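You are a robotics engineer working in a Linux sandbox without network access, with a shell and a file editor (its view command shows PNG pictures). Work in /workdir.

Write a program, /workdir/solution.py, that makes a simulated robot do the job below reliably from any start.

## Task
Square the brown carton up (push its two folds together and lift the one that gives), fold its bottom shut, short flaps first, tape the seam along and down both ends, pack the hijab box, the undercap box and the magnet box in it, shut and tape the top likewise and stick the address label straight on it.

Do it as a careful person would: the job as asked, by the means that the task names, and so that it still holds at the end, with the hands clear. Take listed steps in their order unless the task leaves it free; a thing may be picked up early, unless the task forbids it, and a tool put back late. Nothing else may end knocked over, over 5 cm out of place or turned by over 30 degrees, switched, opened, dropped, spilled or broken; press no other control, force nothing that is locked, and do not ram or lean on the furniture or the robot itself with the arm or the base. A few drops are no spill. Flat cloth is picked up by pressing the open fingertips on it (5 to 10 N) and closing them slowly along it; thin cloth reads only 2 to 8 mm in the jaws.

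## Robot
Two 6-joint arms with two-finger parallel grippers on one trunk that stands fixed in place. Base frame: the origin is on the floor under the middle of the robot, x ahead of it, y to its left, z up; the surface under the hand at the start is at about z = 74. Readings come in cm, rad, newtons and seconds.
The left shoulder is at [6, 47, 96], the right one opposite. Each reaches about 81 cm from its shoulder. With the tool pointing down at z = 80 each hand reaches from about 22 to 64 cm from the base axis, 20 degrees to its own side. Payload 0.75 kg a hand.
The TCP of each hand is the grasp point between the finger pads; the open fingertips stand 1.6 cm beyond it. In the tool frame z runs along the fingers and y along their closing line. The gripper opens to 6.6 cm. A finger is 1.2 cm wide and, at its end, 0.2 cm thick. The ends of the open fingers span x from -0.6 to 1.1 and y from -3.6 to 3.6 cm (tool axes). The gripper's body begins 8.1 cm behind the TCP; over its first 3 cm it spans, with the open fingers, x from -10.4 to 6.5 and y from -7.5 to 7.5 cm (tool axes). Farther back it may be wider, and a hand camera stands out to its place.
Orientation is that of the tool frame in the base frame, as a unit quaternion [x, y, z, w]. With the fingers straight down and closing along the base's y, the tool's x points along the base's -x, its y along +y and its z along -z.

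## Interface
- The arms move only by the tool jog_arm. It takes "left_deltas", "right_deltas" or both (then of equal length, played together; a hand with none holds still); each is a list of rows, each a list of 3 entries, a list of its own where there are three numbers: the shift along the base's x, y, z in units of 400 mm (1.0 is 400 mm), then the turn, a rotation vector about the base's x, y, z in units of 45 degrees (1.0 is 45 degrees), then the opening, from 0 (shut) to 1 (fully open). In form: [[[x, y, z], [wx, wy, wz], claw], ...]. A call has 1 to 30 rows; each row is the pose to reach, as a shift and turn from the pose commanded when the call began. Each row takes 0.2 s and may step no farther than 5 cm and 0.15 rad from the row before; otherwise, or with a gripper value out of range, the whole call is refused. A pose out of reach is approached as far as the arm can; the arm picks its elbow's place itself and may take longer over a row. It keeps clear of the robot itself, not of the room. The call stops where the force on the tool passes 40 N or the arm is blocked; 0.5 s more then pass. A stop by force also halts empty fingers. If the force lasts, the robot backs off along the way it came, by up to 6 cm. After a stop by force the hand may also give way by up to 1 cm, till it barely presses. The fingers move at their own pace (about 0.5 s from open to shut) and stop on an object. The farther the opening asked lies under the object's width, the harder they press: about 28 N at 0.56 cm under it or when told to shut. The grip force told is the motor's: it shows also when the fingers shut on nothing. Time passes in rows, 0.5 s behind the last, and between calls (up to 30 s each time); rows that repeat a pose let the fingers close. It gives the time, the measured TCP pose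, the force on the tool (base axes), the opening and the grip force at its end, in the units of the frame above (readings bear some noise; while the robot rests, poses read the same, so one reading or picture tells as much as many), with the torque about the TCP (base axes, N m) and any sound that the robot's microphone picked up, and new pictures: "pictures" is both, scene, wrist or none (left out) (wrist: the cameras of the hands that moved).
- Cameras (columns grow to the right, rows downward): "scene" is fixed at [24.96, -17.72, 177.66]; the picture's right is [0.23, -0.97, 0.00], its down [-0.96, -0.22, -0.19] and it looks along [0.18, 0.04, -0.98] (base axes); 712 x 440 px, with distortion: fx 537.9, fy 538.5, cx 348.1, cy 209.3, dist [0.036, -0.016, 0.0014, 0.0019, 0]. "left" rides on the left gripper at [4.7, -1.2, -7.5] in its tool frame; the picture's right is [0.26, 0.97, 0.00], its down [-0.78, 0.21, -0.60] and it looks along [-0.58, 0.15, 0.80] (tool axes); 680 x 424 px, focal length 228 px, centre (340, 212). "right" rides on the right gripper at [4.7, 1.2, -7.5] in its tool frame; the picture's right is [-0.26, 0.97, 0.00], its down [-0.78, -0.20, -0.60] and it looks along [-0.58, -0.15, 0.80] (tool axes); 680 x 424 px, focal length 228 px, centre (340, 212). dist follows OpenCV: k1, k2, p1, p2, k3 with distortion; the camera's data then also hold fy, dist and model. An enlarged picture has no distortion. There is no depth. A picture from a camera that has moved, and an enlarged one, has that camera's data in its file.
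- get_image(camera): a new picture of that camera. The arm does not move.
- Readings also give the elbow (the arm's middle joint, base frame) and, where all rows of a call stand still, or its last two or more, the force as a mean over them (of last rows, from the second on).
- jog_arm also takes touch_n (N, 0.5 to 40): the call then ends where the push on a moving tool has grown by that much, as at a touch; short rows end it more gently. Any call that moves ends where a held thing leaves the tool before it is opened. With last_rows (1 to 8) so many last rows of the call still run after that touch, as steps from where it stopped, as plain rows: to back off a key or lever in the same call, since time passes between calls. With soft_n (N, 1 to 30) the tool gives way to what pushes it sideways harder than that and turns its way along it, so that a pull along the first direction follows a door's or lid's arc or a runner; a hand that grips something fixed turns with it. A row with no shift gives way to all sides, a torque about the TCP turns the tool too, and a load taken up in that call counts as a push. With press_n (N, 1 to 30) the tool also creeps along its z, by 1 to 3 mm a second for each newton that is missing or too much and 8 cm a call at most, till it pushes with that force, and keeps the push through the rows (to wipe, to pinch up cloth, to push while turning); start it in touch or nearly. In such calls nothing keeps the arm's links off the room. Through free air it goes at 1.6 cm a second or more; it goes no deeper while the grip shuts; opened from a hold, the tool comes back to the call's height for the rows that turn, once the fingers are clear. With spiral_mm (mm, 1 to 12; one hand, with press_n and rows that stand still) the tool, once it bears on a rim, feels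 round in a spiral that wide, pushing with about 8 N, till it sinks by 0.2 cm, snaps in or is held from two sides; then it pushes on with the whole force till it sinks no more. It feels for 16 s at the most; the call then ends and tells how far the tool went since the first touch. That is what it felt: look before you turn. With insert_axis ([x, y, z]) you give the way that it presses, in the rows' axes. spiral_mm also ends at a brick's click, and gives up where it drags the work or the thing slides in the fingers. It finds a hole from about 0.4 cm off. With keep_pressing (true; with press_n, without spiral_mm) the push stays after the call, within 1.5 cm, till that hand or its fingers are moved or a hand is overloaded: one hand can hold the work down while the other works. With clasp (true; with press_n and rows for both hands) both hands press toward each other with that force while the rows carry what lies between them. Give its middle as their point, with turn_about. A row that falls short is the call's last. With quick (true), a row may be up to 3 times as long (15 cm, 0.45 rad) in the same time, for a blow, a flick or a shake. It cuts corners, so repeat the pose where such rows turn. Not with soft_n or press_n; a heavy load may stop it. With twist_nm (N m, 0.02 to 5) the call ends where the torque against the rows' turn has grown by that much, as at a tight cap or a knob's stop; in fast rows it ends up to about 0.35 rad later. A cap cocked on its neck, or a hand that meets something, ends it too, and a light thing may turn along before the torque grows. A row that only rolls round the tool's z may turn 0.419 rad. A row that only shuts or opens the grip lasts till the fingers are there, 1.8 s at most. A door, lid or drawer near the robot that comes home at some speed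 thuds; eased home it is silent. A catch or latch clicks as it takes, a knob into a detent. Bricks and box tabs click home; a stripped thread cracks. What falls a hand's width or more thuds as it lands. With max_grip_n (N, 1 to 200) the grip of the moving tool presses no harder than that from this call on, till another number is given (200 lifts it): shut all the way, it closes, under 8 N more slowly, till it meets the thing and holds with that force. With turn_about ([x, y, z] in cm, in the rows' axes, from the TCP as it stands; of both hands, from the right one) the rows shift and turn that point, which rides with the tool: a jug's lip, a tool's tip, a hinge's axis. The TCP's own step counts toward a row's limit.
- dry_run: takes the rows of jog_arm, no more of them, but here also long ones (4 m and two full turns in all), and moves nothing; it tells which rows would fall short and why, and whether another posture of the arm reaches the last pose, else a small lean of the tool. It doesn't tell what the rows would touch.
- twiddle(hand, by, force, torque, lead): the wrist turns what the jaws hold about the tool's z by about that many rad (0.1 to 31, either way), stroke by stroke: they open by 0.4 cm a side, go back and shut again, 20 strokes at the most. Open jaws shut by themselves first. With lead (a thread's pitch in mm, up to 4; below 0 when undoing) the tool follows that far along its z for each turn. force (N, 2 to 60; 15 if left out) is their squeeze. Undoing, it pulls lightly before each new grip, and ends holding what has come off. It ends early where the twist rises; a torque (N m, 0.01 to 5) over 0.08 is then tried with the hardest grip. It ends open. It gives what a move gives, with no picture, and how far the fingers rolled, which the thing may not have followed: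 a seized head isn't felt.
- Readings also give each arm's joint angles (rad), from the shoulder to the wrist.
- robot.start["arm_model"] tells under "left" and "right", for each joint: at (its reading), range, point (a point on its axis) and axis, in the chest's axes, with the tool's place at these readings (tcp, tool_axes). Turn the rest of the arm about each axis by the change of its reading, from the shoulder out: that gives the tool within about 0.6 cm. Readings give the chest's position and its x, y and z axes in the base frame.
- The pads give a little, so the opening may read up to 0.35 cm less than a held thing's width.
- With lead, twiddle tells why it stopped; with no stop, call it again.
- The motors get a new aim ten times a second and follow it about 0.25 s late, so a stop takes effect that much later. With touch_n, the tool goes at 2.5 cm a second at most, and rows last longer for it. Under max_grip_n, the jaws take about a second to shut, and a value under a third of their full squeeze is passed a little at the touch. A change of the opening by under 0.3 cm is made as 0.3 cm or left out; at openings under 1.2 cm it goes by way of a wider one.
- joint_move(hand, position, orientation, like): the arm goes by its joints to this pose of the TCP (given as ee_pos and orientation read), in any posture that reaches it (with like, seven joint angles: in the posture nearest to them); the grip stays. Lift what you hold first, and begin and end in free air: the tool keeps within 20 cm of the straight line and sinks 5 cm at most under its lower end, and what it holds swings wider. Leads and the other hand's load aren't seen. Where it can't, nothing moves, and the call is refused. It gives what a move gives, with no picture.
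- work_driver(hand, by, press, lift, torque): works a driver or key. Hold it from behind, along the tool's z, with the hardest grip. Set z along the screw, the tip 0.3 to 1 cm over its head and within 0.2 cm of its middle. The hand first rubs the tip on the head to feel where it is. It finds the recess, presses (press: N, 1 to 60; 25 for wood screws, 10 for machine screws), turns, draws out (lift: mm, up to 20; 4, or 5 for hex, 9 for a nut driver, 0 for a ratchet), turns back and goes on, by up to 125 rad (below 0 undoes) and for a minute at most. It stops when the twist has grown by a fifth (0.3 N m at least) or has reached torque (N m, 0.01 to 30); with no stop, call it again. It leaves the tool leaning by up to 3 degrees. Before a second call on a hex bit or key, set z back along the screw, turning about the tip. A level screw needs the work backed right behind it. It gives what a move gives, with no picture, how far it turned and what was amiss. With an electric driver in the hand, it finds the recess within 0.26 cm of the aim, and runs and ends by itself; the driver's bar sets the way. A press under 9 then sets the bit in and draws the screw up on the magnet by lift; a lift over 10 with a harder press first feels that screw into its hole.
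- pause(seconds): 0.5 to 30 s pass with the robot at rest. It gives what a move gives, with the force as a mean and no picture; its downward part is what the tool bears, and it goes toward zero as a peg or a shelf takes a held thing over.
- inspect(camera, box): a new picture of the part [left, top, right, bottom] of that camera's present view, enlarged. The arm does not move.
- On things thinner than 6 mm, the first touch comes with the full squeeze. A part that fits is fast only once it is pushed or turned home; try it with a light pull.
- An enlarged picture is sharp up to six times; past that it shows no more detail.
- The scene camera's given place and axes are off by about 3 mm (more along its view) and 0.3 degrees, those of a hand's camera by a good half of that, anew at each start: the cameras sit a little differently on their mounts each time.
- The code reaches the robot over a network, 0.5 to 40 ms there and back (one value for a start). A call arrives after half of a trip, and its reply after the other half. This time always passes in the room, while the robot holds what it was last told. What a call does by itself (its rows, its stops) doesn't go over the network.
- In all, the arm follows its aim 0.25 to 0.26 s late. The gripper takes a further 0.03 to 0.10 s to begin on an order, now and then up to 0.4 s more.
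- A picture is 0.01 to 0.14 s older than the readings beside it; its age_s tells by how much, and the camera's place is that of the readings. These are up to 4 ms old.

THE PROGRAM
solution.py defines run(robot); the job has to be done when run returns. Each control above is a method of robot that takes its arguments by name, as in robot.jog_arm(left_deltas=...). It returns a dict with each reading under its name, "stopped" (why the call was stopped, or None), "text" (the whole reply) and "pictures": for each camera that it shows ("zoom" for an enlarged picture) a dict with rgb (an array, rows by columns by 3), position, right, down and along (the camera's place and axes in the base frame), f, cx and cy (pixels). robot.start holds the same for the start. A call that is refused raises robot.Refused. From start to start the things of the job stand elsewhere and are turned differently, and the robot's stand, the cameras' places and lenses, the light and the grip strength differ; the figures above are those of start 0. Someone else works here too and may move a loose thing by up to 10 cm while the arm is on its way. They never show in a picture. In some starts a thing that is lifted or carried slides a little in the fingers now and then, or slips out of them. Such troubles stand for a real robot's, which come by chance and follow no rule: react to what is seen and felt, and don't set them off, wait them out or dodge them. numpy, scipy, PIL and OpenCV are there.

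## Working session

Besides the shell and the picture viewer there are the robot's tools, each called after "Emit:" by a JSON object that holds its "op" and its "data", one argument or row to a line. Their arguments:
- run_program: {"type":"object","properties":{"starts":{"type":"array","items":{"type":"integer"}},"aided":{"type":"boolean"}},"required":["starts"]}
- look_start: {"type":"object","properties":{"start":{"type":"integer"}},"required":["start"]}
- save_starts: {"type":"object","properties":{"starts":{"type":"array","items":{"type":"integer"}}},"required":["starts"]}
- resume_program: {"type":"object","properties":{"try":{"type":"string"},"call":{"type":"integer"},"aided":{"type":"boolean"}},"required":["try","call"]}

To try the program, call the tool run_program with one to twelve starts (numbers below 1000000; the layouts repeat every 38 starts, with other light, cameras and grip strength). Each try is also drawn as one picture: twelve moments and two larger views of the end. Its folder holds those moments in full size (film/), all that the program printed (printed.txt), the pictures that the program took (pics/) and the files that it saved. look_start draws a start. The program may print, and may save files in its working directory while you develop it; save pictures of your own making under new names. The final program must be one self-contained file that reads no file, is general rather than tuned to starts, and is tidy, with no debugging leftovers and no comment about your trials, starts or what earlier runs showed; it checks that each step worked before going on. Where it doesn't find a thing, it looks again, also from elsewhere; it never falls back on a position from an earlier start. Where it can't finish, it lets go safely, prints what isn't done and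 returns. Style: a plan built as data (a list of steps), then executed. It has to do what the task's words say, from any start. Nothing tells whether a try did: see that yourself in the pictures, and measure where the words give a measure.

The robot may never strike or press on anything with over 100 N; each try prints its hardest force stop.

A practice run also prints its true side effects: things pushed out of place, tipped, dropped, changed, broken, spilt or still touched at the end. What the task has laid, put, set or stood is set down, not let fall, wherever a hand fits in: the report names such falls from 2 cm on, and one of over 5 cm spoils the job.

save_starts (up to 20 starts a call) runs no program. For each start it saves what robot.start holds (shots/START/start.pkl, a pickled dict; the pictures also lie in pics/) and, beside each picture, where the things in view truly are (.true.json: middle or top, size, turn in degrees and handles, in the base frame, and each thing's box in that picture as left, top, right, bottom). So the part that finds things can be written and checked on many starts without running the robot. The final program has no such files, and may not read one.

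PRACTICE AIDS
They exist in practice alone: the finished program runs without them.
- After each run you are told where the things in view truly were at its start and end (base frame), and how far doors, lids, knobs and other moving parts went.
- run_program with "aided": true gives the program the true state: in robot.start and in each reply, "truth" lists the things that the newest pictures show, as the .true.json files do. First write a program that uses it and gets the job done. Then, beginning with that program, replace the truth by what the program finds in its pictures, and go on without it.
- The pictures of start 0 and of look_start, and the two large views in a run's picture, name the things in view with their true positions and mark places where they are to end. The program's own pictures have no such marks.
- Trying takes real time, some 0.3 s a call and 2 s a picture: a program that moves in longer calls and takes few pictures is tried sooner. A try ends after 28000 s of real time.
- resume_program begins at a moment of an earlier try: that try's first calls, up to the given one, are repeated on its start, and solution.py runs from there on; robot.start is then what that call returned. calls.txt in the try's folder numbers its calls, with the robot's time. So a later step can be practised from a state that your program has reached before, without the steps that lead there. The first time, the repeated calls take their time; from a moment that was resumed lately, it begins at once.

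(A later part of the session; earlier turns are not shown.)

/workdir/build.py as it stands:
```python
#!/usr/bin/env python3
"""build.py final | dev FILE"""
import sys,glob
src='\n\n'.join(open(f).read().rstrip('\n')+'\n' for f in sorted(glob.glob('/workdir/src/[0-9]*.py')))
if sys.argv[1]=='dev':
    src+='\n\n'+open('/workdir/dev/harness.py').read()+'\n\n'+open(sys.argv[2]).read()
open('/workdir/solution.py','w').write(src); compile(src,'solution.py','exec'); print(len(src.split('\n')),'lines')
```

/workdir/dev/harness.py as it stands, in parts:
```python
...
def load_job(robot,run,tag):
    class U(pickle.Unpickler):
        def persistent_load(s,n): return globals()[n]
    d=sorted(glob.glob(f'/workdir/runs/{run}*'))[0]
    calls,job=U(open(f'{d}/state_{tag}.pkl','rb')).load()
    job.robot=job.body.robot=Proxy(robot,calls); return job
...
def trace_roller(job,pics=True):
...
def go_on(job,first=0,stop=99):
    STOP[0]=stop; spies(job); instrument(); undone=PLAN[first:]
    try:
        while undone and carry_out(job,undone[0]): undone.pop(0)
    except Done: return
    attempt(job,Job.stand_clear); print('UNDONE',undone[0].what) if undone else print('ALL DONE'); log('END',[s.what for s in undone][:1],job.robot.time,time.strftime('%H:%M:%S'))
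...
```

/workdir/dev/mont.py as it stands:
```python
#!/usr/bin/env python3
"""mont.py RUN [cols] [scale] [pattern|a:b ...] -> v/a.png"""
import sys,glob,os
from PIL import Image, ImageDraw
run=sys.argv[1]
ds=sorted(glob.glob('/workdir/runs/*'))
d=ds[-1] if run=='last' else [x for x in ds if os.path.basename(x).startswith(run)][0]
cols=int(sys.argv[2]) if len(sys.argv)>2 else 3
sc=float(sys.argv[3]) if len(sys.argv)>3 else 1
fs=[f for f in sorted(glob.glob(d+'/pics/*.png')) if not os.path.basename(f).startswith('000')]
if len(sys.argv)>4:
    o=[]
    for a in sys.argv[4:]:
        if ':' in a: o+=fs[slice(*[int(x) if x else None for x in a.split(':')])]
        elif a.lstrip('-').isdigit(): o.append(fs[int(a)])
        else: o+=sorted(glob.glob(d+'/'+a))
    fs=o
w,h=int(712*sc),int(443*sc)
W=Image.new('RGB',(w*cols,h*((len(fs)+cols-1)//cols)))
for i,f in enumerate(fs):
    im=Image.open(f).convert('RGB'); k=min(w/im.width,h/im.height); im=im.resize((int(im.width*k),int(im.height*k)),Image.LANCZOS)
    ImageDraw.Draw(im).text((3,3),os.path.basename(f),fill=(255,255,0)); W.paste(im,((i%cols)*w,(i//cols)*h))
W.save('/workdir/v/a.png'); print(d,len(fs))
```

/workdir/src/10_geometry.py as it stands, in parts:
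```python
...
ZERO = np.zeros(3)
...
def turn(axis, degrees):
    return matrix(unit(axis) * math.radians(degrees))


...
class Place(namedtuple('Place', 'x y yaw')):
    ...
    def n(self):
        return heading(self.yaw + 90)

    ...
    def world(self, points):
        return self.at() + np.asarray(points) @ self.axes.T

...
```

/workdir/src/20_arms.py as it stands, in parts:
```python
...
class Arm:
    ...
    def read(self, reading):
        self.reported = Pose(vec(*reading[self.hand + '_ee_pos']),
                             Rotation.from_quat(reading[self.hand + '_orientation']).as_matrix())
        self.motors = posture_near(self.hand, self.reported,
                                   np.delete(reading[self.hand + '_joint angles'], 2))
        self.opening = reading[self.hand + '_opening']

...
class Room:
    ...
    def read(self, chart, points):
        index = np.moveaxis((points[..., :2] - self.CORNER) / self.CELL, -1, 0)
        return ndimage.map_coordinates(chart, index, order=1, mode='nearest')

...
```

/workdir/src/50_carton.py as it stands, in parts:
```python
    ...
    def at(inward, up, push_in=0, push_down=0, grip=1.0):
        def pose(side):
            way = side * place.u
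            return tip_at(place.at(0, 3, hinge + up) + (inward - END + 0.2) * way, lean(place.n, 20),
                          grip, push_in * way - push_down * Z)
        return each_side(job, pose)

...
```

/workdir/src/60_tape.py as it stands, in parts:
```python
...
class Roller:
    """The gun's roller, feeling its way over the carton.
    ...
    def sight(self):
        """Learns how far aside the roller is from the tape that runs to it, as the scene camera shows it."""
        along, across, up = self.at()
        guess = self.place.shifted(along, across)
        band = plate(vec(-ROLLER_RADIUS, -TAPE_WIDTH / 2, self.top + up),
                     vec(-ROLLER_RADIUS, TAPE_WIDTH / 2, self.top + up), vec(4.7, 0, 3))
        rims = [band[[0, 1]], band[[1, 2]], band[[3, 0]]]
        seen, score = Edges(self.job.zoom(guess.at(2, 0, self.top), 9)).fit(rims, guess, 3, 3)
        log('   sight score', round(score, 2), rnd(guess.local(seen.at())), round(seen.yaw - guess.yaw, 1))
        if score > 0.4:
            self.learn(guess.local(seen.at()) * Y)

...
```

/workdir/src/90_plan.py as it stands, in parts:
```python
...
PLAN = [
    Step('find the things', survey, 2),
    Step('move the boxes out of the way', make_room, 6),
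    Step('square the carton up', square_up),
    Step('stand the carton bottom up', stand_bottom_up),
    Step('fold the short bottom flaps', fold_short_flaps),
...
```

```bash
cd /workdir; ./lg 170_start16 220 | grep -E "^   (go|left)" | sed -n '14,40p' | cut -c1-200| sed 's/ pt \[[^]]*\]//; s/ lead \[[^]]*\]//'; ls runs/170_start16/pics/*.png | tail -45 | xargs -n1 basename | tr '\n' ' '
```

```text
   go 326 [2.8 0.1 1.2] 3 7.6 at [2.8 -0.4 1.2] F [0.8 -0.7 7.3] pry 0 TRUE ([3.2 -0.5 1.2] 7 3) heard: rip
   go 332 [0 0 1.2] 3 8 at [-0 -0.8 1.2] F [0.8 -0.1 6.3] pry 0 TRUE ([0.3 -1 1.2] 6 2) heard: rip
   left [-2.9 6.6 18.2] lag [-0.1 -0.7 -0.3] z [0.4 -0.6 -0.7] x [-0.3 0.6 -0.7] gap 5.3
   go 336 [-3 -0.1 1.2] 3 9.2 at [-3 -0.4 1.1] F [0.8 -0.4 9.4] pry 0 TRUE ([-2.3 -1.2 1.1] 8 0) heard: rip
   left [-2.9 6.6 18.2] lag [-0.1 -0.7 -0.3] z [0.4 -0.6 -0.7] x [-0.3 0.6 -0.7] gap 4.7
   go 340 [-6.1 -0.2 1.2] 3 6.9 at [-6.4 -0.3 1.2] F [0.8 -0.5 7] pry 0 TRUE ([-5.7 -1.2 1.1] 7 0) 
   left [-2.9 6.6 18.2] lag [-0.1 -0.7 -0.3] z [0.4 -0.6 -0.7] x [-0.3 0.6 -0.7] gap 4.9
   go 344 [-9.1 -0.3 1.2] 3 7.3 at [-9.3 -0.4 1.2] F [0.8 -0.2 6] pry 0 TRUE ([-8.7 -1.4 1.2] 7 0) 
   left [-2.9 6.6 18.2] lag [-0.1 -0.7 -0.3] z [0.4 -0.6 -0.7] x [-0.3 0.6 -0.7] gap 4.6
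   go 348 [-10.1 0 2.8] 10 0 at [-8.5 -0.4 2.6] F [-0 0.2 3.2] pry 0 TRUE ([-7.8 -1.5 2.6] 14 0) 
   left [-2.9 6.6 18.2] lag [-0.1 -0.7 -0.3] z [0.4 -0.6 -0.7] x [-0.3 0.6 -0.7] gap 4.8
   go 352 [-13.3 0 2] 50 0 at [-11.9 0.4 3.4] F [-0.9 0.9 2.1] pry 0 TRUE ([-11.6 -1 3.4] 54 1) heard: snap
   left [-2.9 6.6 18.2] lag [-0.1 -0.7 -0.3] z [0.4 -0.6 -0.7] x [-0.3 0.6 -0.7] gap 4.7
   go 356 [-13.4 0 -2.1] 56 0 at [-12.7 0.5 -0.4] F [-2 0.5 2.7] pry 0 TRUE ([-12.4 -0.8 -0.4] 60 2) heard: rip
   go 358 [-13.4 0 -2.1] 56 0 at [-12.8 0.3 -1.8] F [-0.9 1.2 1.9] pry 0 TRUE ([-12.4 -1.2 -1.6] 61 1) 
   go 360 [-13.4 0 -2.1] 56 0 at [-13.1 -0.1 -2.1] F [-0.4 0.9 1.8] pry 0 TRUE ([-12.8 -1.6 -2.1] 60 1) 
   go 362 [-12.5 0 -2.1] 56 3.8 at [-12.6 0.3 -2.6] F [-6.2 -0.1 3.4] pry -3 TRUE ([-12.3 -2.1 -2.5] 57 0) heard: rip
   left [-3 6.6 18.2] lag [-0 -0.7 -0.3] z [0.4 -0.6 -0.7] x [-0.3 0.6 -0.7] gap 5.4
   go 366 [-12.5 0 -3.3] 54 3.4 at [-12.4 0.2 -3.3] F [-5.9 -0.1 3.8] pry -6 TRUE ([-12.3 -2.1 -3.2] 52 0) 
   left [-3 6.6 18.2] lag [-0 -0.7 -0.3] z [0.4 -0.6 -0.7] x [-0.3 0.6 -0.7] gap 5.2
   go 370 [-12.5 0 -4.2] 46 3.4 at [-12.4 0.2 -3.9] F [-7 -0.4 5.3] pry -7 TRUE ([-12.5 -1.8 -3.9] 42 2) 
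   left [-3 6.6 18.2] lag [-0 -0.7 -0.3] z [0.4 -0.6 -0.7] x [-0.3 0.6 -0.7] gap 5
   go 374 [-12.5 0 -4.8] 39 3.4 at [-11.6 0 -4.1] F [-6.8 -2.5 8.5] pry -7 TRUE ([-12.6 -1.9 -3.9] 36 -1) heard: snap
   left [-3 6.6 18.2] lag [-0 -0.7 -0.3] z [0.4 -0.6 -0.7] x [-0.3 0.6 -0.7] gap 4.6
   go 378 [-15 0 -4.8] 39 0 at [-13.3 -0.7 -5.9] F [-0.6 0.7 2.4] pry -7 TRUE ([-14.3 -2.3 -5.7] 35 -3) 
354_scene.png 356_scene.png 358_scene.png 360_scene.png 362_scene.png 364_scene.png 366_scene.png 368_scene.png 374_scene.png 375_zoom.png 376_left.png 378_scene.png 379_zoom.png 380_left.png 382_scene.png 383_zoom.png 384_left.png 386_scene.png 387_zoom.png 388_left.png 390_scene.png 391_zoom.png 392_left.png 394_scene.png 395_zoom.png 396_left.png 398_scene.png 400_scene.png 402_scene.png 404_scene.png 405_zoom.png 406_left.png 408_scene.png 409_zoom.png 410_left.png 412_scene.png 413_zoom.png 414_left.png 416_scene.png 417_zoom.png 418_left.png 420_scene.png 426_right.png 436_zoom.png 437_zoom.png 
```

```bash
cd /workdir; python dev/mont.py 170_start16 2 1.0 pics/383_zoom.png pics/384_left.png pics/387_zoom.png pics/388_left.png pics/395_zoom.png pics/396_left.png
```

```text
/workdir/runs/170_start16 6
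```

View /workdir/v/a.png

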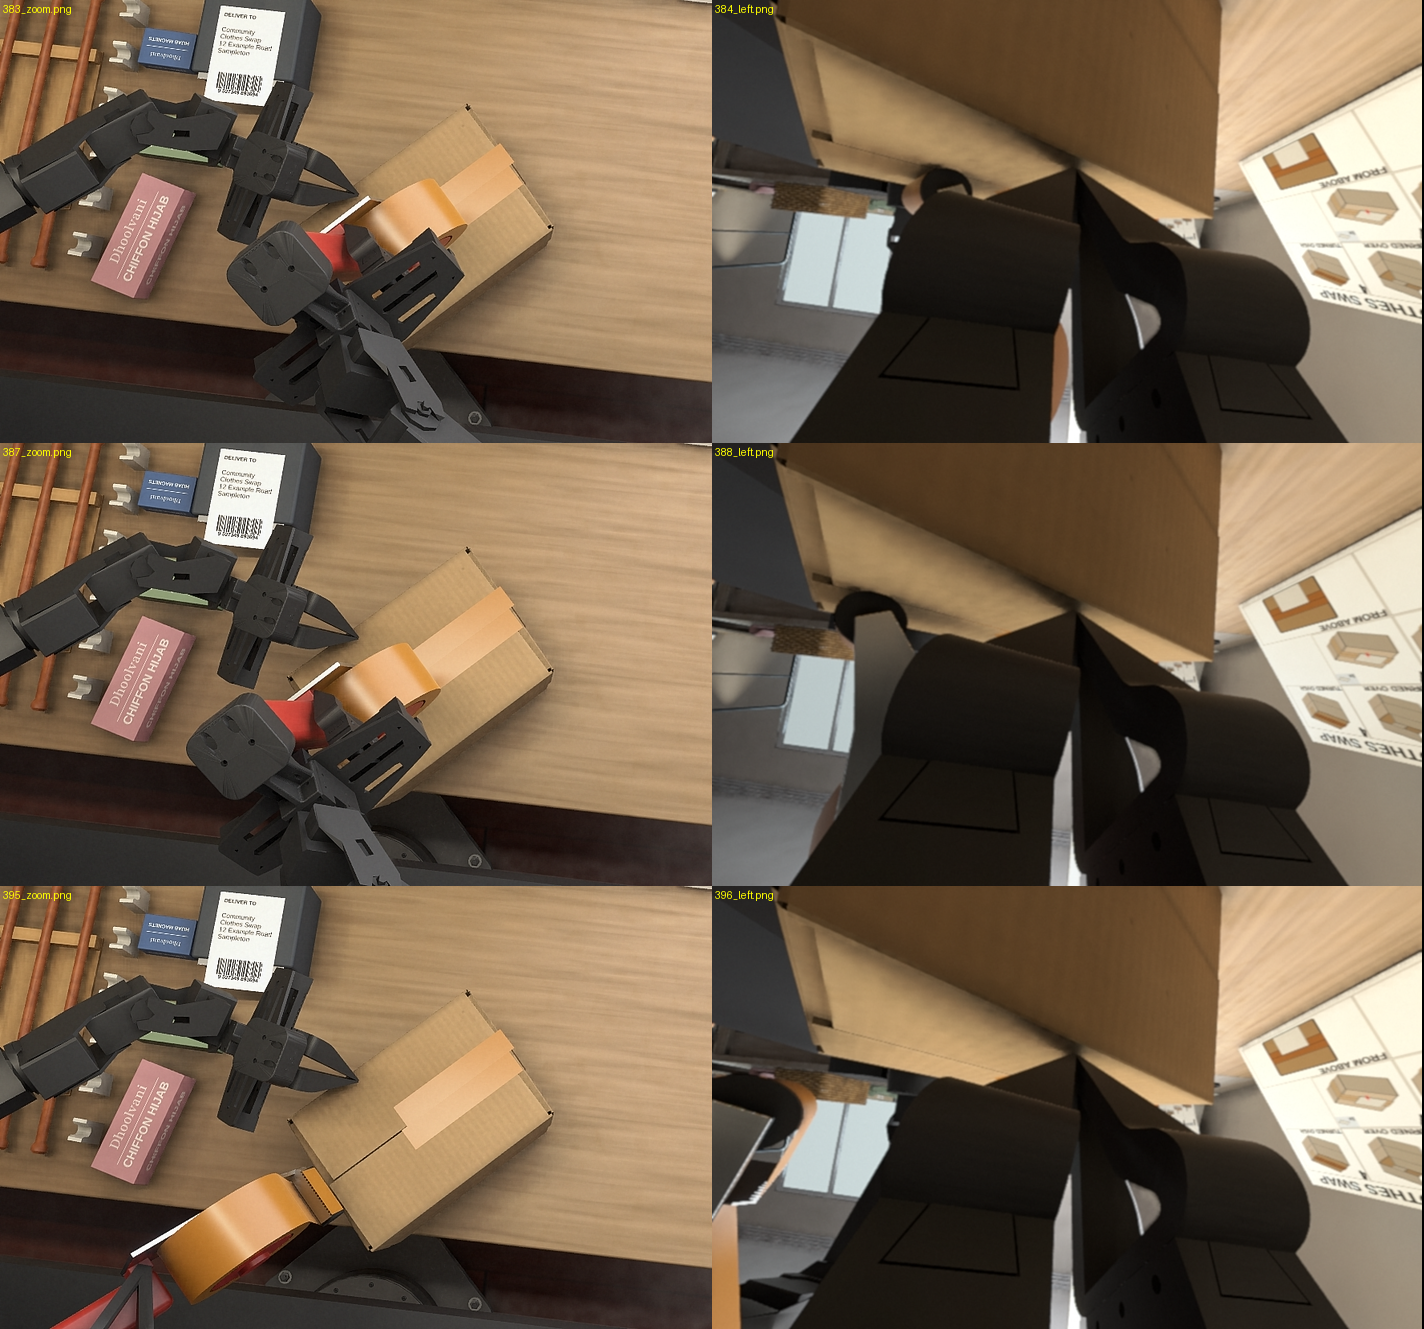

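```bash
cd /workdir; cat > dev/r12.py <<'E'
def run(robot):
    run_,idx,*more=open('/workdir/dev/which.txt').read().split(); idx=int(idx)
    job=load_job(robot,run_,f's{idx}'); trace_roller(job,True)
    force,leanu=map(float,more)
    tf=Roller.take_face
    def take_face(s,n,f): tf(s,n,force if n[2]>0.5 else f)
    Roller.take_face=take_face
    def pose(self, tilt, point, push=ZERO):
        place = self.place
        axes = turn(place.u, leanu) @ turn(place.n, -tilt) @ np.column_stack([-Z, place.u, -place.n])
        return self.arm.at(place.world(point + self.top * Z), axes @ self.job.gun_hold.R, 0, place.axes @ push)
    Roller.pose=pose
    PLAN[idx]=PLAN[idx]._replace(tries=1)
    go_on(job,idx,idx+1)
E
python build.py dev dev/r12.py; echo 163_start16 6 10 2 > dev/which.txt; ./gl 163_start21 0 420 | tail -34 | cut -c1-120
```

```text
3128 lines
298 [15.5 0 1] -32 0 at [15.1 0.4 1] F [0.4 1.1 1.5]   
299 [15.5 0 1] -32 0 at [15.2 -0.2 1] F [0.3 0.7 1.7]   
301 [14.7 0 -5] -32 0 at [14.9 0.1 -4.8] F [0.6 0.7 1.8]   
302 [12.5 0 -5] -32 3.5 at [12 0.6 -4.4] F [4.6 0.6 3.4]   rip
303 [12.5 0 -3.2] -32 3.1 at [12.6 0.1 -2.8] F [4.5 0.6 3.5] pry 1  rip
304 [12.5 0 -1.4] -32 3.2 at [12.4 0 -0.8] F [5.1 0.7 3.7] pry 1  
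305 [12.8 0.3 2.6] -28 0 at [12.1 0.6 2.9] F [0.3 0.5 2.1]   
306 [8.3 0.6 2.6] 0 0 at [8.8 0.2 2.3] F [0.1 0.1 1.5]   
307 [8.3 0.6 2.6] 0 0 at [8.5 0.4 2.5] F [0.1 0.4 -0.1]   
308 [8.3 0.6 1.2] 3 6.5 at [8.8 0.5 1.8] F [0.1 -0.5 8.5]   rip
309 [5.5 0.3 1.2] 3 8.5 at [6.4 -0.3 1.2] F [0.5 0.1 7.2]   rip
310 [2.8 0.1 1.2] 3 8.9 at [3.4 -0.5 1.2] F [0.6 0 6.9]   rip
315 [0 0 1.2] 3 9.4 at [0.2 -0.7 1.2] F [0.7 0.5 5.9]   rip
316 [-3 -0.1 1.2] 3 10.8 at [-2.5 -0.3 1.1] F [0.9 0.2 7.2]   rip
317 [-6.1 -0.2 1.2] 3 10.8 at [-6 -0.2 1.2] F [0.9 0.7 6.3]   rip
318 [-9.1 -0.3 1.2] 3 11.2 at [-9.1 -0.4 1.2] F [1 1.1 4.4]   rip
319 [-9.1 -0.3 1.2] 3 11.2 at [-9.1 -0.4 1.2] F [1 1 4.6]   
320 [-9.1 -0.3 1.2] 3 11.2 at [-9.1 -0.4 1.2] F [1 1 4.8]   
321 [-9.1 -0.3 1.2] 3 11.2 at [-9.1 -0.4 1.2] F [1.1 0.4 5.4]   
322 [-9.1 -0.3 1.2] 3 11.2 at [-9.1 -0.4 1.2] F [1 0.4 5.5]   
323 [-10.1 0 2.8] 10 0 at [-8.7 -0.1 2.7] F [0.3 1.1 0.6]   
324 [-13.3 0 2] 50 0 at [-12 0.5 3.4] F [-0.5 1.2 1.9]   
325 [-13.4 0 -2.1] 56 0 at [-12.7 0.4 -0.3] F [-1.9 0.6 2.8]   rip
326 [-13.4 0 -2.1] 56 0 at [-12.7 0.2 -1.8] F [-0.7 0.9 2.2]   
327 [-13.4 0 -2.1] 56 0 at [-13.2 0.1 -2.1] F [-0.2 1.1 1.8]   
328 [-12.5 0 -2.1] 56 3.8 at [-12.5 0.4 -2.7] F [-6.1 0 3.9] pry -4  rip
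329 [-12.5 0 -3.3] 54 3.4 at [-12.6 0.2 -3.3] F [-6.1 0 4.3] pry -6  
330 [-12.5 0 -4.2] 46 3.4 at [-11.4 0.2 -3.7] F [-6.7 0.7 4.6] pry -5  rip
331 [-12.5 0 -4.2] 46 3.4 at [-12 0.2 -4.2] F [-6.7 0.5 4.8] pry -5  
332 [-12.5 0 -4.8] 39 3.4 at [-11.3 0 -4.6] F [-6.8 -0.6 7.7] pry -5  snap
333 [-15 0 -4.8] 39 0 at [-13.5 -0.8 -5.5] F [-0.4 0.6 2.7] pry -5  
```

Emit:
{"op": "resume_program", "data": {
  "try": "163_start16",
  "call": 258,
  "aided": true
}}

```text
start 16: the program ran to its end; ended at 691 s after 137 calls; force stops 0; side effects: none; picture: runs/171_start16/film.png
truly, at the start (base frame, cm): brown carton middle [44.2, -25.1, 74.2], turned -90.0 degrees; hijab box middle [41.6, -7.5, 75.9], turned 8.0 degrees; brown carton inside top [39.7, -25.1, 81.8], turned -90.0 degrees; undercap box middle [36.0, 6.8, 75.7], turned -3.0 degrees; magnet box middle [42.9, 17.3, 75.3], turned 164.0 degrees; address label middle [56.0, 9.0, 81.5], turned -90.0 degrees; brown carton back wall middle [44.3, -40.1, 75.1], turned to 178.0 degrees (shut 90.0, open 0.0); brown carton back top flap middle [53.2, -40.0, 75.1], turned to 0.0 degrees (shut 90.0, open 0.0); brown carton front top flap middle [53.1, -25.0, 74.2], turned to 0.0 degrees (shut 90.0, open 0.0); brown carton back bottom flap middle [35.4, -40.1, 75.1], turned to 0.0 degrees (shut 90.0, open 0.0); brown carton left wall middle [44.2, -21.6, 74.8], turned to 2.0 degrees (shut 90.0, open 0.0); brown carton left top flap middle [52.6, -21.5, 74.8], turned to 0.0 degrees (shut 90.0, open 0.0); brown carton front bottom flap middle [35.3, -25.1, 74.2], turned to 0.0 degrees (shut 90.0, open 0.0); rung bracket middle [32.5, 25.5, 76.1], turned -94.0 degrees; rung bracket middle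 [38.3, 25.5, 76.1], turned -90.0 degrees; brown carton left bottom flap middle [35.7, -21.6, 74.8], turned to 0.0 degrees (shut 90.0, open 0.0)
truly, at the end (base frame, cm): brown carton middle [32.2, -21.3, 86.6], turned -45.0 degrees; hijab box middle [34.4, 19.0, 75.9], turned -15.0 degrees; brown carton inside top [37.6, -15.8, 91.1], turned -45.0 degrees; undercap box middle [46.3, 16.9, 75.7], turned 88.0 degrees; magnet box middle [57.2, 20.4, 75.3], turned 88.0 degrees; address label middle [56.0, 9.0, 81.5], turned -90.0 degrees; rung bracket middle [32.5, 25.5, 76.1], turned -94.0 degrees; rung bracket middle [38.3, 25.5, 76.1], turned -90.0 degrees; rung middle [46.5, 35.5, 75.9], turned 0.0 degrees; rung middle [46.5, 40.3, 75.9], turned 0.0 degrees; rung middle [46.5, 30.7, 75.9], turned 0.0 degrees; rung bracket middle [44.1, 25.5, 76.1], turned -86.0 degrees; rung rest middle [46.5, 35.5, 75.0], turned -90.0 degrees; red tape gun middle [47.8, -61.4, 76.9], turned 10.0 degrees; rung bracket middle [49.9, 25.5, 76.1], turned -94.0 degrees; rung bracket middle [55.7, 25.5, 76.1], turned -90.0 degrees
truly, parts that move: brown carton back wall turns from 90 (shut) to 0 (open) degrees: 178 at the start, 92.5 to 178 on the way, 92.6 at the end; brown carton back top flap turns from 90 (shut) to 0 (open) degrees: 0 at the start, 0 to 1.3 on the way, 0.5 at the end; brown carton front top flap turns from 90 (shut) to 0 (open) degrees: 0 at the start, 0 to 2.1 on the way, 1.4 at the end; brown carton back bottom flap turns from 90 (shut) to 0 (open) degrees: 0 at the start, 0 to 90.4 on the way, 90.3 at the end; brown carton left wall turns from 90 (shut) to 0 (open) degrees: 2 at the start, 2 to 87.5 on the way, 87.4 at the end; brown carton left top flap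 turns from 90 (shut) to 0 (open) degrees: 0 at the start, 0 to 0 on the way, -0 at the end; brown carton front bottom flap turns from 90 (shut) to 0 (open) degrees: 0 at the start, 0 to 90.4 on the way, 90.3 at the end; brown carton left bottom flap turns from 90 (shut) to 0 (open) degrees: 0 at the start, 0 to 92 on the way, 92 at the end
Trying to tape the bottom: the tape does not cover the seam and both ends.
UNDONE tape the bottom
```

```bash
cd /workdir; ./gl 171_start16 310 420 | cut -c1-120; ./lg 171_start16 200 | grep "   tape"
```

```text
319 [15.5 0 1] -32 0 at [15.6 0.2 0.9] F [0 0.7 1.2]  TRUE ([15.2 1.6 0.7] -33 5) 
322 [14.7 0 -5] -32 0 at [14.8 0 -4.9] F [0.2 0.9 1]  TRUE ([14.4 0.4 -5.1] -33 4) 
324 [12.5 0 -5] -32 3.5 at [13.1 0.3 -4.8] F [5.1 0.1 3.2] pry 1 TRUE ([12.9 0.7 -5.3] -31 6) 
326 [12.5 0 -3.2] -32 3.7 at [12.4 0.1 -2.7] F [4.1 0.8 1.9] pry 1 TRUE ([12.8 0.7 -3.2] -31 5) rip
328 [12.5 0 -1.4] -32 3.9 at [12.6 0.1 -1] F [4.7 0.6 2.6] pry 2 TRUE ([12.9 0.8 -1.5] -31 6) rip
330 [12.8 0.3 2.6] -28 0 at [12.1 0.4 3] F [0.2 0.7 1.5]  TRUE ([12.3 0.7 2.5] -29 4) rip
332 [8.3 0.6 2.6] 0 0 at [8.9 0.1 2.4] F [0 -0.5 2.3]  TRUE ([9.3 0.4 1.9] 1 3) 
334 [8.3 0.6 2.6] 0 0 at [8.5 0.5 2.3] F [0.1 1.5 -0.7]  TRUE ([8.9 0.7 1.8] 1 3) 
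336 [8.3 0.6 1.2] 3 9 at [9.1 0 1.6] F [0 -0.6 8.5]  TRUE ([9.4 0.2 1.3] 5 3) 
338 [5.5 0.3 1.2] 3 12.3 at [7.8 -0.7 1.2] F [0.9 -0.9 11.8]  TRUE ([8 -0.4 1.2] 8 3) rip
340 [5.5 0.3 1.2] 3 10.4 at [6.2 -0.7 1.2] F [1 -1.2 9.8]  TRUE ([6.6 -0.5 1.2] 9 2) rip
342 [5.5 0.3 1.2] 3 10.5 at [6.2 -0.7 1.2] F [1 -0.8 9.8]  TRUE ([6.6 -0.5 1.2] 9 2) 
344 [5.5 0.3 1.2] 3 10.7 at [6.2 -0.7 1.2] F [1 -0.8 10]  TRUE ([6.5 -0.4 1.2] 8 3) 
346 [5.5 0.3 1.2] 3 10.7 at [6.2 -0.7 1.2] F [1 -0.8 10]  TRUE ([6.5 -0.4 1.2] 8 3) 
348 [2.8 0.1 1.2] 3 10.7 at [3.4 -0.7 1.2] F [1 -1 10.2]  TRUE ([3.7 -0.8 1.2] 8 1) rip
354 [0 0 1.2] 3 10.5 at [0.2 -1 1.2] F [0.9 -0.8 8.2]  TRUE ([0.7 -1.4 1.1] 8 0) rip
356 [-3 -0.1 1.2] 3 12 at [-2.6 -0.6 1.1] F [1 -1.2 10.7]  TRUE ([-2.2 -1.4 1.1] 8 -1) 
358 [-6.1 -0.2 1.2] 3 11.1 at [-6.1 -0.6 1.2] F [0.9 -0.5 8]  TRUE ([-5.4 -1.6 1.1] 7 -1) 
360 [-9.1 -0.3 1.2] 3 13.2 at [-9.2 -0.8 1.2] F [0.9 0.6 6.8]  TRUE ([-8.5 -1.7 1.1] 7 -1) snap
362 [-10.1 0 2.8] 10 0 at [-8.6 -0.5 2.5] F [0.1 -0.3 3.3]  TRUE ([-8 -1.4 2.4] 13 0) 
364 [-13.3 0 2] 50 0 at [-11.8 0.3 3.3] F [-0.7 1.4 1.7]  TRUE ([-11.5 -0.9 3.4] 54 1) 
366 [-13.4 0 -2.1] 56 0 at [-12.7 0.4 -0.6] F [-1.8 0.8 2.4]  TRUE ([-12.5 -0.9 -0.7] 59 1) rip
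368 [-13.4 0 -2.1] 56 0 at [-12.7 0.1 -1.7] F [-0.7 1 2.1]  TRUE ([-12.4 -1.3 -1.6] 61 1) 
370 [-13.4 0 -2.1] 56 0 at [-13.2 -0.1 -2.2] F [-0.3 1 1.8]  TRUE ([-13 -1.3 -2.2] 60 1) 
372 [-12.5 0 -2.1] 56 3.8 at [-12.5 0.5 -2.5] F [-6 0.5 3.1] pry -3 TRUE ([-12.4 -1.6 -2.5] 57 0) rip
374 [-12.5 0 -3.3] 54 3.4 at [-12.4 0.1 -3.4] F [-5.7 0.2 3.5] pry -6 TRUE ([-12.4 -2 -3.5] 52 0) 
376 [-12.5 0 -4.2] 46 3.4 at [-11.7 0.2 -4.1] F [-5.8 0.5 4] pry -7 TRUE ([-12.3 -1.8 -4] 43 -2) rip snap
378 [-15 0 -4.2] 46 0 at [-13.4 -0.6 -4.5] F [-0.5 0.7 2.4] pry -7 TRUE ([-14 -2.2 -4.3] 43 -3) 
   tape [##...........######### #............#########]
```

```bash
cd /workdir; for d in runs/1[56]*; do grep -h "sight score" $d/log.txt 2>/dev/null | sed "s|^|$(basename $d) |" | cut -c1-80; done | awk '{printf "%s | ", $0} NR%2==0{print ""}' | sed 's/   sight score//g' | head -40
```

```text
151_start10  0.88 [-1.7, -0.6, 0.0] 0.0 | 151_start10  0.88 [-1.7, -0.3, 0.0] -1.3 | 
151_start10  0.87 [-1.6, -0.3, 0.0] -2.2 | 151_start11  0.88 [-0.3, -0.3, 0.0] -2.4 | 
151_start13  0.85 [-0.3, 0.3, 0.0] -3.0 | 151_start13  0.84 [-0.3, 0.5, 0.0] -4.1 | 
151_start14  0.84 [-0.3, 0.2, 0.0] 0.0 | 151_start14  0.84 [-0.3, 0.3, 0.0] -0.9 | 
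151_start14  0.83 [-0.2, 0.1, 0.0] 0.9 | 151_start6  0.55 [-0.4, 0.9, 0.0] 3.3 | 
151_start6  0.57 [-0.3, 0.3, 0.0] -2.8 | 151_start9  0.74 [-0.2, 0.4, 0.0] 9.1 | 
151_start9  0.75 [-0.2, 0.6, 0.0] 6.3 | 151_start9  0.73 [-0.1, 0.6, 0.0] 7.4 | 
153_start11  0.87 [-0.2, 0.1, 0.0] -3.0 | 153_start11  0.87 [-0.3, -0.2, 0.0] -2.2 | 
153_start12  0.65 [-1.8, -0.1, 0.0] -2.4 | 153_start17  0.86 [-0.6, 1.2, 0.0] -6.3 | 
153_start17  0.86 [-0.5, 1.0, 0.0] -5.4 | 153_start31  0.87 [-0.5, -0.6, 0.0] -2.2 | 
153_start31  0.86 [-0.4, -0.5, 0.0] -2.2 | 153_start5  0.88 [-1.1, 1.0, 0.0] -3.3 | 
159_start18  0.87 [-0.2, 0.2, 0.0] -2.0 | 159_start18  0.87 [-0.1, 0.4, 0.0] -2.4 | 
159_start19  0.86 [-1.0, 0.3, 0.0] -1.3 | 159_start19  0.85 [-0.9, 0.3, 0.0] -2.2 | 
159_start20  0.82 [0.2, 0.4, 0.0] 1.3 | 159_start20  0.83 [0.4, 0.5, 0.0] 2.6 | 
159_start5  0.86 [-1.0, 1.2, 0.0] -4.1 | 159_start5  0.88 [-0.7, 1.6, 0.0] -6.3 | 
163_start16  0.85 [-0.6, 0.8, 0.0] -6.7 | 163_start16  0.86 [-0.7, 0.8, 0.0] -6.3 | 
163_start16  0.85 [-0.6, 0.8, 0.0] -6.7 | 163_start16  0.84 [-0.7, 0.9, 0.0] -7.2 | 
163_start21  0.86 [1.3, -1.2, 0.0] 9.8 | 163_start21  0.82 [-0.7, -0.1, 0.0] 6.7 | 
163_start22  0.83 [-0.3, 0.3, 0.0] 6.3 | 163_start22  0.83 [-0.2, 0.2, 0.0] 4.3 | 
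163_start23  0.84 [-0.2, -0.6, 0.0] -7.2 | 163_start23  0.85 [0.0, -0.3, 0.0] -8.9 | 
```

```bash
cd /workdir; cat src/10_geometry.py | sed -n 1,119p | grep -v "^$" | head -110; sed -n '/^class Edges/,/^def /p' src/30_sight.py
```

```text
"""Makes up a carton, packs three boxes in it, tapes it shut and labels it.
The job is the list PLAN at the end of this file. Lengths are in cm, forces in newtons, and
angles in degrees except for joint angles. Everything is in the robot's base frame.
"""
import copy
import itertools
import math
import re
from collections import namedtuple
from functools import partial
import cv2
import numpy as np
from scipy import ndimage, optimize, spatial
from scipy.spatial.transform import Rotation
# --------------------------------------------------------------------------------------------
# Geometry
# --------------------------------------------------------------------------------------------
X, Y, Z = np.eye(3)
ZERO = np.zeros(3)
TABLE = 74.0
class Trouble(Exception):
    """A step did not go as planned."""
def vec(*values):
    return np.array(values, float)
def norm(v):
    return float(np.linalg.norm(v))
def unit(v):
    return np.asarray(v, float) / norm(v)
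def sin_cos(degrees):
    return math.sin(math.radians(degrees)), math.cos(math.radians(degrees))
def heading(degrees):
    sin, cos = sin_cos(degrees)
    return vec(cos, sin, 0)
def bearing(v):
    return math.degrees(math.atan2(v[1], v[0]))
def wrap(angle, period=360):
    return (angle + period / 2) % period - period / 2
def matrix(rotation_vector):
    return Rotation.from_rotvec(rotation_vector).as_matrix()
def rotvec(R):
    return Rotation.from_matrix(R).as_rotvec()
def turn(axis, degrees):
    return matrix(unit(axis) * math.radians(degrees))
def lean(direction, tilt, roll=0):
    """Tool axes with the fingers tilted from straight down toward a level direction.
    Without roll the fingers close across that direction and the camera hangs below them.
    """
    sin, cos = sin_cos(tilt)
    z, y = sin * direction - cos * Z, np.cross(Z, direction)
    return np.column_stack([np.cross(y, z), y, z]) @ turn(Z, roll)
class Place(namedtuple('Place', 'x y yaw')):
    """Where a thing stands on the table. Its length lies along u, and n points across it."""
    @property
    def u(self):
        return heading(self.yaw)
    @property
    def n(self):
        return heading(self.yaw + 90)
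    @property
    def axes(self):
        return np.column_stack([self.u, self.n, Z])
    def at(self, along=0.0, across=0.0, up=0.0):
        return vec(self.x, self.y, TABLE) + self.axes @ (along, across, up)
    def world(self, points):
        return self.at() + np.asarray(points) @ self.axes.T
    def local(self, points):
        return (np.asarray(points) - self.at()) @ self.axes
    def shifted(self, along=0.0, across=0.0):
        return Place(*self.at(along, across)[:2], self.yaw)
    def both_ways(self):
        return [self, self._replace(yaw=wrap(self.yaw + 180))]
    def toward(self, other, share):
        return Place(*(a + (b - a) * share for a, b in zip(self, other)))
    def near(self, other, distance, angle, period=180):
        return (norm(self.at() - other.at()) <= distance
                and abs(wrap(self.yaw - other.yaw, period)) <= angle)
class Edges:
    """The edges in a view, sorted by direction, for fitting shapes to them.

    With a colour, only the rim of what has that colour counts.
    """

    def __init__(self, view, colour=None):
        self.view = view
        image, level = (view.likeness(colour)[..., None], 0.05) if colour else (view.log, 0.012)
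        gy, gx = (ndimage.gaussian_filter(image, (1, 1, 0), order=order)
                  for order in ((1, 0, 0), (0, 1, 0)))
        xx, xy, yy = (cv2.GaussianBlur((a * b).mean(axis=2), (0, 0), 1.0)
                      for a, b in ((gx, gx), (gx, gy), (gy, gy)))
        maps = []
        for index in range(EDGE_BINS):
            sin, cos = sin_cos(index * 180 / EDGE_BINS)
            along = np.maximum(cos * cos * xx + 2 * sin * cos * xy + sin * sin * yy, 0)
            strength = np.maximum(np.sqrt(np.maximum(xx + yy - along, 0)) - 2 * np.sqrt(along), 0)
            maps.append(strength / (strength + level))
        self.maps = {0: np.array(maps)}

    def without_robot(self):
        self.maps = {0: self.maps[0] * (1 - cv2.dilate(self.view.robot(), np.ones((7, 7))))}
        return self

    def _widened(self, pixels):
        if pixels not in self.maps:
            kernel = np.ones((2 * pixels + 1,) * 2, np.uint8)
            self.maps[pixels] = np.array([
                cv2.GaussianBlur(cv2.dilate(image, kernel), (0, 0), pixels / 2)
                for image in self.maps[0]])
        return self.maps[pixels]

    def _strengths(self, points, directions, shifts, slack):
        way = self.view.project(points + 0.1 * directions) - self.view.project(points)
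        bins = np.round(np.arctan2(way[:, 1], way[:, 0]) / np.pi * EDGE_BINS).astype(int)
        pixels = np.round(self.view.project(points + shifts[:, None])).astype(int)
        inside = self.view.inside(pixels)
        pixels[~inside] = 0
        return self._widened(slack)[bins % EDGE_BINS, pixels[..., 1], pixels[..., 0]] * inside

    def match(self, points, directions, shifts=ZERO[None], slack=0):
        """The mean edge strength along an outline, for each of its shifts."""
        return self._strengths(points, directions, shifts, slack).mean(axis=1)

    def score(self, faces, place, slack=1):
        points, directions = outline(faces, place.local(self.view.eye))
        return float(self.match(place.world(points), directions @ place.axes.T, slack=slack)[0])

    def novelty(self, earlier, faces, place):
        """The share of a shape's outline that shows here and did not show among the earlier edges."""
        points, directions = outline(faces, place.local(self.view.eye))
        now, then = (edges._strengths(place.world(points), directions @ place.axes.T, ZERO[None],
                                      round(slack * edges.view.scale(place.at())))
                     for edges, slack in ((self, 0.2), (earlier, 0.3)))
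        return float(np.maximum(now - then, 0).mean())

    def evidence(self, faces, place):
        """The length of the edges that a shape explains, less that of those it claims in vain."""
        points, directions = outline(faces, place.local(self.view.eye), 1200)
        points, scale = place.world(points), self.view.scale(place.at())
        found = self._strengths(points, directions @ place.axes.T, ZERO[None], round(0.15 * scale))[0]
        pixels = self.view.project(points)
        neighbours = spatial.cKDTree(pixels).query_ball_point(pixels, 0.5 * scale, return_length=True)
        return float(((found - 0.35) * self.view.inside(pixels) / neighbours).sum())

    def _search(self, faces, guess, reach, swing, step, keep):
        points, directions = outline(faces, guess.local(self.view.eye), 160 if keep > 1 else 400)
        turn_step = math.degrees(step / np.hypot(points[:, 0], points[:, 1]).max())
        offsets, turns = (np.arange(-round(span / each), round(span / each) + 1) * each
                          for span, each in ((reach, step), (swing, turn_step)))
        shifts = np.array([(a, b, 0) for a in offsets for b in offsets])
        slack = int(0.55 * step * self.view.scale(guess.at()))
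        places = [guess._replace(yaw=guess.yaw + angle) for angle in turns]
        scores = np.array([self.match(p.world(points), directions @ p.axes.T, shifts, slack)
                           for p in places]).reshape(len(turns), len(offsets), len(offsets))
        peaks = np.argwhere(scores == ndimage.maximum_filter(scores, 3))
        peaks = sorted(map(tuple, peaks), key=lambda peak: -scores[peak])[:keep]
        return [Place(guess.x + offsets[a], guess.y + offsets[b], places[t].yaw)
                for t, a, b in peaks], turn_step

    def fit(self, faces, guess, reach, swing):
        """The best place for a shape within reach of a guess, and how well it fits there."""
        first = max(0.4, reach / 22)
        places, first_turn = self._search(faces, guess, reach, swing, first, keep=6)
        found = []
        for place in places:
            step, turn_step = first, first_turn
            while step > 0.07:
                (place,), turn_step = self._search(faces, place, 1.2 * step,
                                                   1.2 * turn_step * (swing > 0), step / 2.5, 1)
                step /= 2.5
            found.append((self.score(faces, place), place))
        score, place = max(found)
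        return place, score
```

```bash
cd /workdir; echo 163_start16 6 7.5 6 > dev/which.txt; for d in runs/1[56]*; do grep -h "sight was" $d/log.txt 2>/dev/null | sed 's/.*\], //; s/)//' | tr '\n' ';' | sed "s|^|$(basename $d) |; s|$|\n|"; done | cut -c1-80
```

```text
151_start10 -36, 0;-36, 1;-36, 1;
151_start11 -33, 2;
151_start13 -33, 3;-33, 3;
151_start14 -31, 4;-31, 4;-31, 3;
151_start6 -32, 3;-32, 3;
151_start9 -31, 5;-30, 5;-31, 6;
153_start11 -32, 4;-32, 2;
153_start12 -33, 0;
153_start17 -33, 8;-33, 6;
153_start31 -33, 1;-32, 1;
153_start5 -37, 4;
159_start18 -33, 5;-33, 5;
159_start19 -33, 1;-33, 2;
159_start20 -30, 5;-30, 5;
159_start5 -36, 5;-37, 7;
163_start16 -34, 4;-34, 5;-33, 5;-33, 6;
163_start21 -33, -2;-31, 1;
163_start22 -31, 3;-31, 3;
163_start23 -36, -1;-36, 1;
```

Emit:
{"op": "resume_program", "data": {
  "try": "163_start16",
  "call": 258,
  "aided": true
}}

```text
start 16: the program ran to its end; ended at 655 s after 116 calls; force stops 0; side effects: none; picture: runs/172_start16/film.png
truly, at the start (base frame, cm): brown carton middle [44.2, -25.1, 74.2], turned -90.0 degrees; hijab box middle [41.6, -7.5, 75.9], turned 8.0 degrees; brown carton inside top [39.7, -25.1, 81.8], turned -90.0 degrees; undercap box middle [36.0, 6.8, 75.7], turned -3.0 degrees; magnet box middle [42.9, 17.3, 75.3], turned 164.0 degrees; address label middle [56.0, 9.0, 81.5], turned -90.0 degrees; brown carton back wall middle [44.3, -40.1, 75.1], turned to 178.0 degrees (shut 90.0, open 0.0); brown carton back top flap middle [53.2, -40.0, 75.1], turned to 0.0 degrees (shut 90.0, open 0.0); brown carton front top flap middle [53.1, -25.0, 74.2], turned to 0.0 degrees (shut 90.0, open 0.0); brown carton back bottom flap middle [35.4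, -40.1, 75.1], turned to 0.0 degrees (shut 90.0, open 0.0); brown carton left wall middle [44.2, -21.6, 74.8], turned to 2.0 degrees (shut 90.0, open 0.0); brown carton left top flap middle [52.6, -21.5, 74.8], turned to 0.0 degrees (shut 90.0, open 0.0); brown carton front bottom flap middle [35.3, -25.1, 74.2], turned to 0.0 degrees (shut 90.0, open 0.0); rung bracket middle [32.5, 25.5, 76.1], turned -94.0 degrees; rung bracket middle [38.3, 25.5, 76.1], turned -90.0 degrees; brown carton left bottom flap middle [35.7, -21.6, 74.8], turned to 0.0 degrees (shut 90.0, open 0.0)
truly, at the end (base frame, cm): brown carton middle [32.1, -21.2, 86.6], turned -45.0 degrees; hijab box middle [34.4, 19.0, 75.9], turned -15.0 degrees; brown carton inside top [37.4, -15.7, 91.1], turned -45.0 degrees; undercap box middle [46.3, 16.9, 75.7], turned 88.0 degrees; magnet box middle [57.2, 20.4, 75.3], turned 88.0 degrees; address label middle [56.0, 9.0, 81.5], turned -90.0 degrees; brown carton right bottom flap middle [43.0, -21.0, 91.1], turned to 92.7 degrees (shut 90.0, open 0.0); brown carton right wall middle [45.7, -23.8, 86.6], turned to 87.4 degrees (shut 90.0, open 0.0); brown carton left bottom flap middle [32.3, -10.9, 91.2], turned to 92.0 degrees (shut 90.0, open 0.0); brown carton left wall middle [29.7, -8.1, 86.6], turned to 87.4 degrees (shut 90.0, open 0.0); brown carton front bottom flap middle [34.7, -18.5, 91.7], turned to 90.3 degrees (shut 90.0, open 0.0); brown carton back bottom flap middle [40.6, -13.4, 91.7], turned to 90.3 degrees (shut 90.0, open 0.0); brown carton right top flap middle [45.6, -23.8, 78.2], turned to 0.0 degrees (shut 90.0, open 0.0); brown carton left top flap middle [29.7, -8.1, 78.2], turned to -0.0 degrees (shut 90.0, open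 0.0); brown carton back wall middle [43.3, -10.7, 86.6], turned to 92.6 degrees (shut 90.0, open 0.0); brown carton front top flap middle [32.1, -21.1, 77.8], turned to 1.2 degrees (shut 90.0, open 0.0)
truly, parts that move: brown carton back wall turns from 90 (shut) to 0 (open) degrees: 178 at the start, 92.5 to 178 on the way, 92.6 at the end; brown carton back top flap turns from 90 (shut) to 0 (open) degrees: 0 at the start, -0.3 to 1.1 on the way, 1 at the end; brown carton front top flap turns from 90 (shut) to 0 (open) degrees: 0 at the start, 0 to 2.1 on the way, 1.2 at the end; brown carton back bottom flap turns from 90 (shut) to 0 (open) degrees: 0 at the start, 0 to 90.4 on the way, 90.3 at the end; brown carton left wall turns from 90 (shut) to 0 (open) degrees: 2 at the start, 2 to 87.5 on the way, 87.4 at the end; brown carton left top flap turns from 90 (shut) to 0 (open) degrees: 0 at the start, 0 to 0 on the way, -0 at the end; brown carton front bottom flap turns from 90 (shut) to 0 (open) degrees: 0 at the start, 0 to 90.4 on the way, 90.3 at the end; brown carton left bottom flap turns from 90 (shut) to 0 (open) degrees: 0 at the start, 0 to 92 on the way, 92 at the end
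```

```bash
cd /workdir; ./gl 172_start16 310 420 | cut -c1-120; ./lg 172_start16 200 | grep -E "   tape|sight|gun hold"; ls runs/172_start16/pics/*.png | tail -6 | xargs -n1 basename | tr '\n' ' '
```

```text
310 [12.8 0.3 2.6] -28 0 at [12.1 0.4 3.1] F [0.1 0.9 1.3]  TRUE ([12.8 0.8 2.5] -28 9) 
312 [8.3 0.6 2.6] 0 0 at [9 0.2 2.5] F [0 0.5 0.9]  TRUE ([9.6 0.3 2.1] 1 8) 
314 [8.3 0.6 2.6] 0 0 at [8.6 0.3 2.5] F [0 0.8 -0.5]  TRUE ([9.3 0.3 2.1] 2 8) 
316 [8.3 0.6 1.2] 3 6.5 at [9.1 0.2 1.6] F [0.2 -0.3 5.7]  TRUE ([9.8 0.1 1.3] 6 8) rip
318 [5.5 0.3 1.2] 3 9.9 at [7.4 -0.5 1.2] F [1 -0.9 9.9]  TRUE ([8 -0.4 1.3] 8 7) rip
320 [5.5 0.3 1.2] 3 7.5 at [5.8 -0.4 1.2] F [0.9 -0.4 6.5]  TRUE ([6.5 -0.3 1.3] 8 8) rip
322 [2.8 0.1 1.2] 3 8.5 at [3.1 -0.5 1.2] F [1 -0.4 8.2]  TRUE ([3.7 -0.4 1.3] 8 8) rip
328 [0 0 1.2] 3 7.9 at [-0.1 -0.7 1.2] F [0.8 -0.2 6.7]  TRUE ([0.5 -0.7 1.4] 7 7) rip
330 [-3 -0.1 1.2] 3 8.7 at [-3 -0.4 1.2] F [0.8 -0.6 8.4]  TRUE ([-2.2 -0.4 1.3] 8 7) rip
332 [-6.1 -0.2 1.2] 3 7.8 at [-6.1 -0.4 1.2] F [1 -0.9 6.9]  TRUE ([-5.4 -0.6 1.3] 7 7) 
334 [-9.1 -0.3 1.2] 3 8.4 at [-9.4 -0.5 1.2] F [0.8 0.6 5.3]  TRUE ([-8.7 -0.5 1.3] 6 8) rip
336 [-9.1 -0.3 1.2] 3 10.6 at [-9.3 -0.5 1.2] F [0.6 -0.4 9.1]  TRUE ([-8.6 -0.6 1.3] 7 7) 
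338 [-10.1 0 2.8] 10 0 at [-8.3 -0.4 2.6] F [0 -0.6 4.4]  TRUE ([-7.7 -0.3 2.8] 14 8) 
340 [-13.3 0 2] 50 0 at [-11.8 0.3 3.5] F [-0.6 1 1.9]  TRUE ([-11.4 -0.1 3.7] 55 7) 
342 [-13.4 0 -2.1] 56 0 at [-12.6 0.4 -0.4] F [-1.7 0.4 2.5]  TRUE ([-12.2 -0.2 -0.2] 60 7) 
344 [-13.4 0 -2.1] 56 0 at [-12.7 0.3 -1.8] F [-0.5 1.2 1.8]  TRUE ([-12.3 -0.2 -1.5] 61 7) 
346 [-13.4 0 -2.1] 56 0 at [-13.5 -0.1 -2.1] F [-0.5 0.8 1.9]  TRUE ([-13.1 -0.7 -2] 60 6) 
348 [-12.5 0 -2.1] 56 3.8 at [-12.3 0.2 -2.2] F [-6 -0.4 3.2] pry -2 TRUE ([-12.2 -0.5 -2.2] 58 8) rip
350 [-12.5 0 -3.3] 54 3.4 at [-12.5 0.1 -3.6] F [-5.5 -0.1 3.2] pry -5 TRUE ([-12.2 -0.7 -3.6] 52 8) 
352 [-12.5 0 -4.2] 46 3.4 at [-11.8 0.1 -4.1] F [-5.1 -0.4 3.8] pry -6 TRUE ([-12.4 -0.6 -4.1] 43 8) snap rip snap
354 [-15 0 -4.2] 46 0 at [-13.4 -0.5 -4.5] F [-0.3 0.3 2.4] pry -6 TRUE ([-13.8 -0.9 -4.3] 44 7) 
   gun hold True [0.6 0 -0.2] 0.4 2.18
   gun hold True [0.3 0 0.2] 4.8 2.18
   sight score 0.83 [-0.6 0.9 0] -7.6
   sight was [15.8 0.3 1.1] now [15.8 1.2 1.1] TRUE ([15.5 1.9 1.1] -33 9)
   gun hold True [0.5 0 -0.5] 3.3 2.18
   tape [###################### ######################]
   tape [########## ##########]
   tape [########## ##########]
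397_scene.png 403_right.png 413_zoom.png 414_zoom.png 417_left.png 418_right.png 
```

```bash
cd /workdir; echo 163_start16 6 7.5 10.5 > dev/which.txt; cat /tmp/t31.txt | tail -n +10 | cut -c1-110
```

```text
 9 sq -13 nudge m [-3.  6.] | -4 -10 of [-10, -13, -16, -7, -4] h0  u0  m0  11.7s
10 sq -11 | -4 -4 of [-4] h0  u0  m0  13.2s
11 sq -13 | -4 -10 of [-10, -13, -16, -7, -4] u0  18.8s
12 sq -8 nudge m [-9. -3.] | -6 -7 of [-7, -4] u0  h0  m15  14.6s
13 sq -13 | -4 -10 of [-10, -13, -16, -7, -4] h0  u15  m0  7.1s
14 sq -17 | -4 -10 of [-10, -13, -16, -7] h0  m0  u0  5.7s
15 sq -13 nudge u [-7.  2.] nudge u [-5.  4.] | -4 -10 of [-10, -7, -4] h15  u0  m0  16.0s
16 sq -17 nudge h [-1.  8.] | -6 -13 of [-10, -13, -16, -7] m15  h15  u0  10.8s
17 sq -16 | -4 -10 of [-10, -13, -16, -7] h0  u0  10.3s
18 sq -13 | -4 -10 of [-10, -13, -16, -7, -4] h0  u0  m0  14.8s
19 sq -13 | -4 -10 of [-10, -13, -16, -7, -4] h0  u0  13.5s
20 sq -13 | -4 -10 of [-10, -13, -16, -7, -4] h0  u28  m0  10.8s
21 sq -13 | -4 -10 of [-10, -13, -16, -7, -4] u0  m28  h0  10.9s
22 sq -13 | -4 -10 of [-10, -13, -16, -7, -4] h0  u0  14.6s
23 sq -17 | -4 -10 of [-10, -13, -16, -7, -4] h0  u0  m0  9.6s
24 sq -17 | -8 -16 of [-10, -13, -16, -7] h28  u0  m0  16.7s
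25 sq -17 | -6 -16 of [-10, -13, -16, -7] h40  m40  u0  21.7s
26 sq -6 | -4 -4 of [-4] h28  u0  13.2s
27 sq -13 | -4 -10 of [-10, -13, -16, -7, -4] h0  18.1s
28 sq -13 | -4 -10 of [-10, -13, -16, -7, -4] u0  m0  h0  10.4s
29 sq -10 | -4 -4 of [-4] h0  18.5s
30 sq -13 | -4 -10 of [-10, -13, -16, -7, -4] h0  m0  12.4s
31 sq -16 nudge h [-1.  5.] | -8 -10 of [-10, -13, -7, -4] u0  h15  m0  23.4s
32 sq -17 | -4 -10 of [-10, -13, -16, -7, -4] u0  m40  h15  14.8s
33 sq -13 | -4 -10 of [-10, -13, -16, -7, -4] h0  u0  m15  10.9s
34 sq -13 | -4 -10 of [-10, -13, -16, -7, -4] u0  m0  h0  11.4s
35 sq -6 | -4 -10 of [-10, -13, -16] u0  m0  h15  5.5s
36 sq -17 | -4 -10 of [-10, -13, -7, -4] h0  u0  16.5s
37 sq -17 nudge m [-3. -3.] | -4 -10 of [-10, -13, -16] u15  m0  h0  7.6s
```

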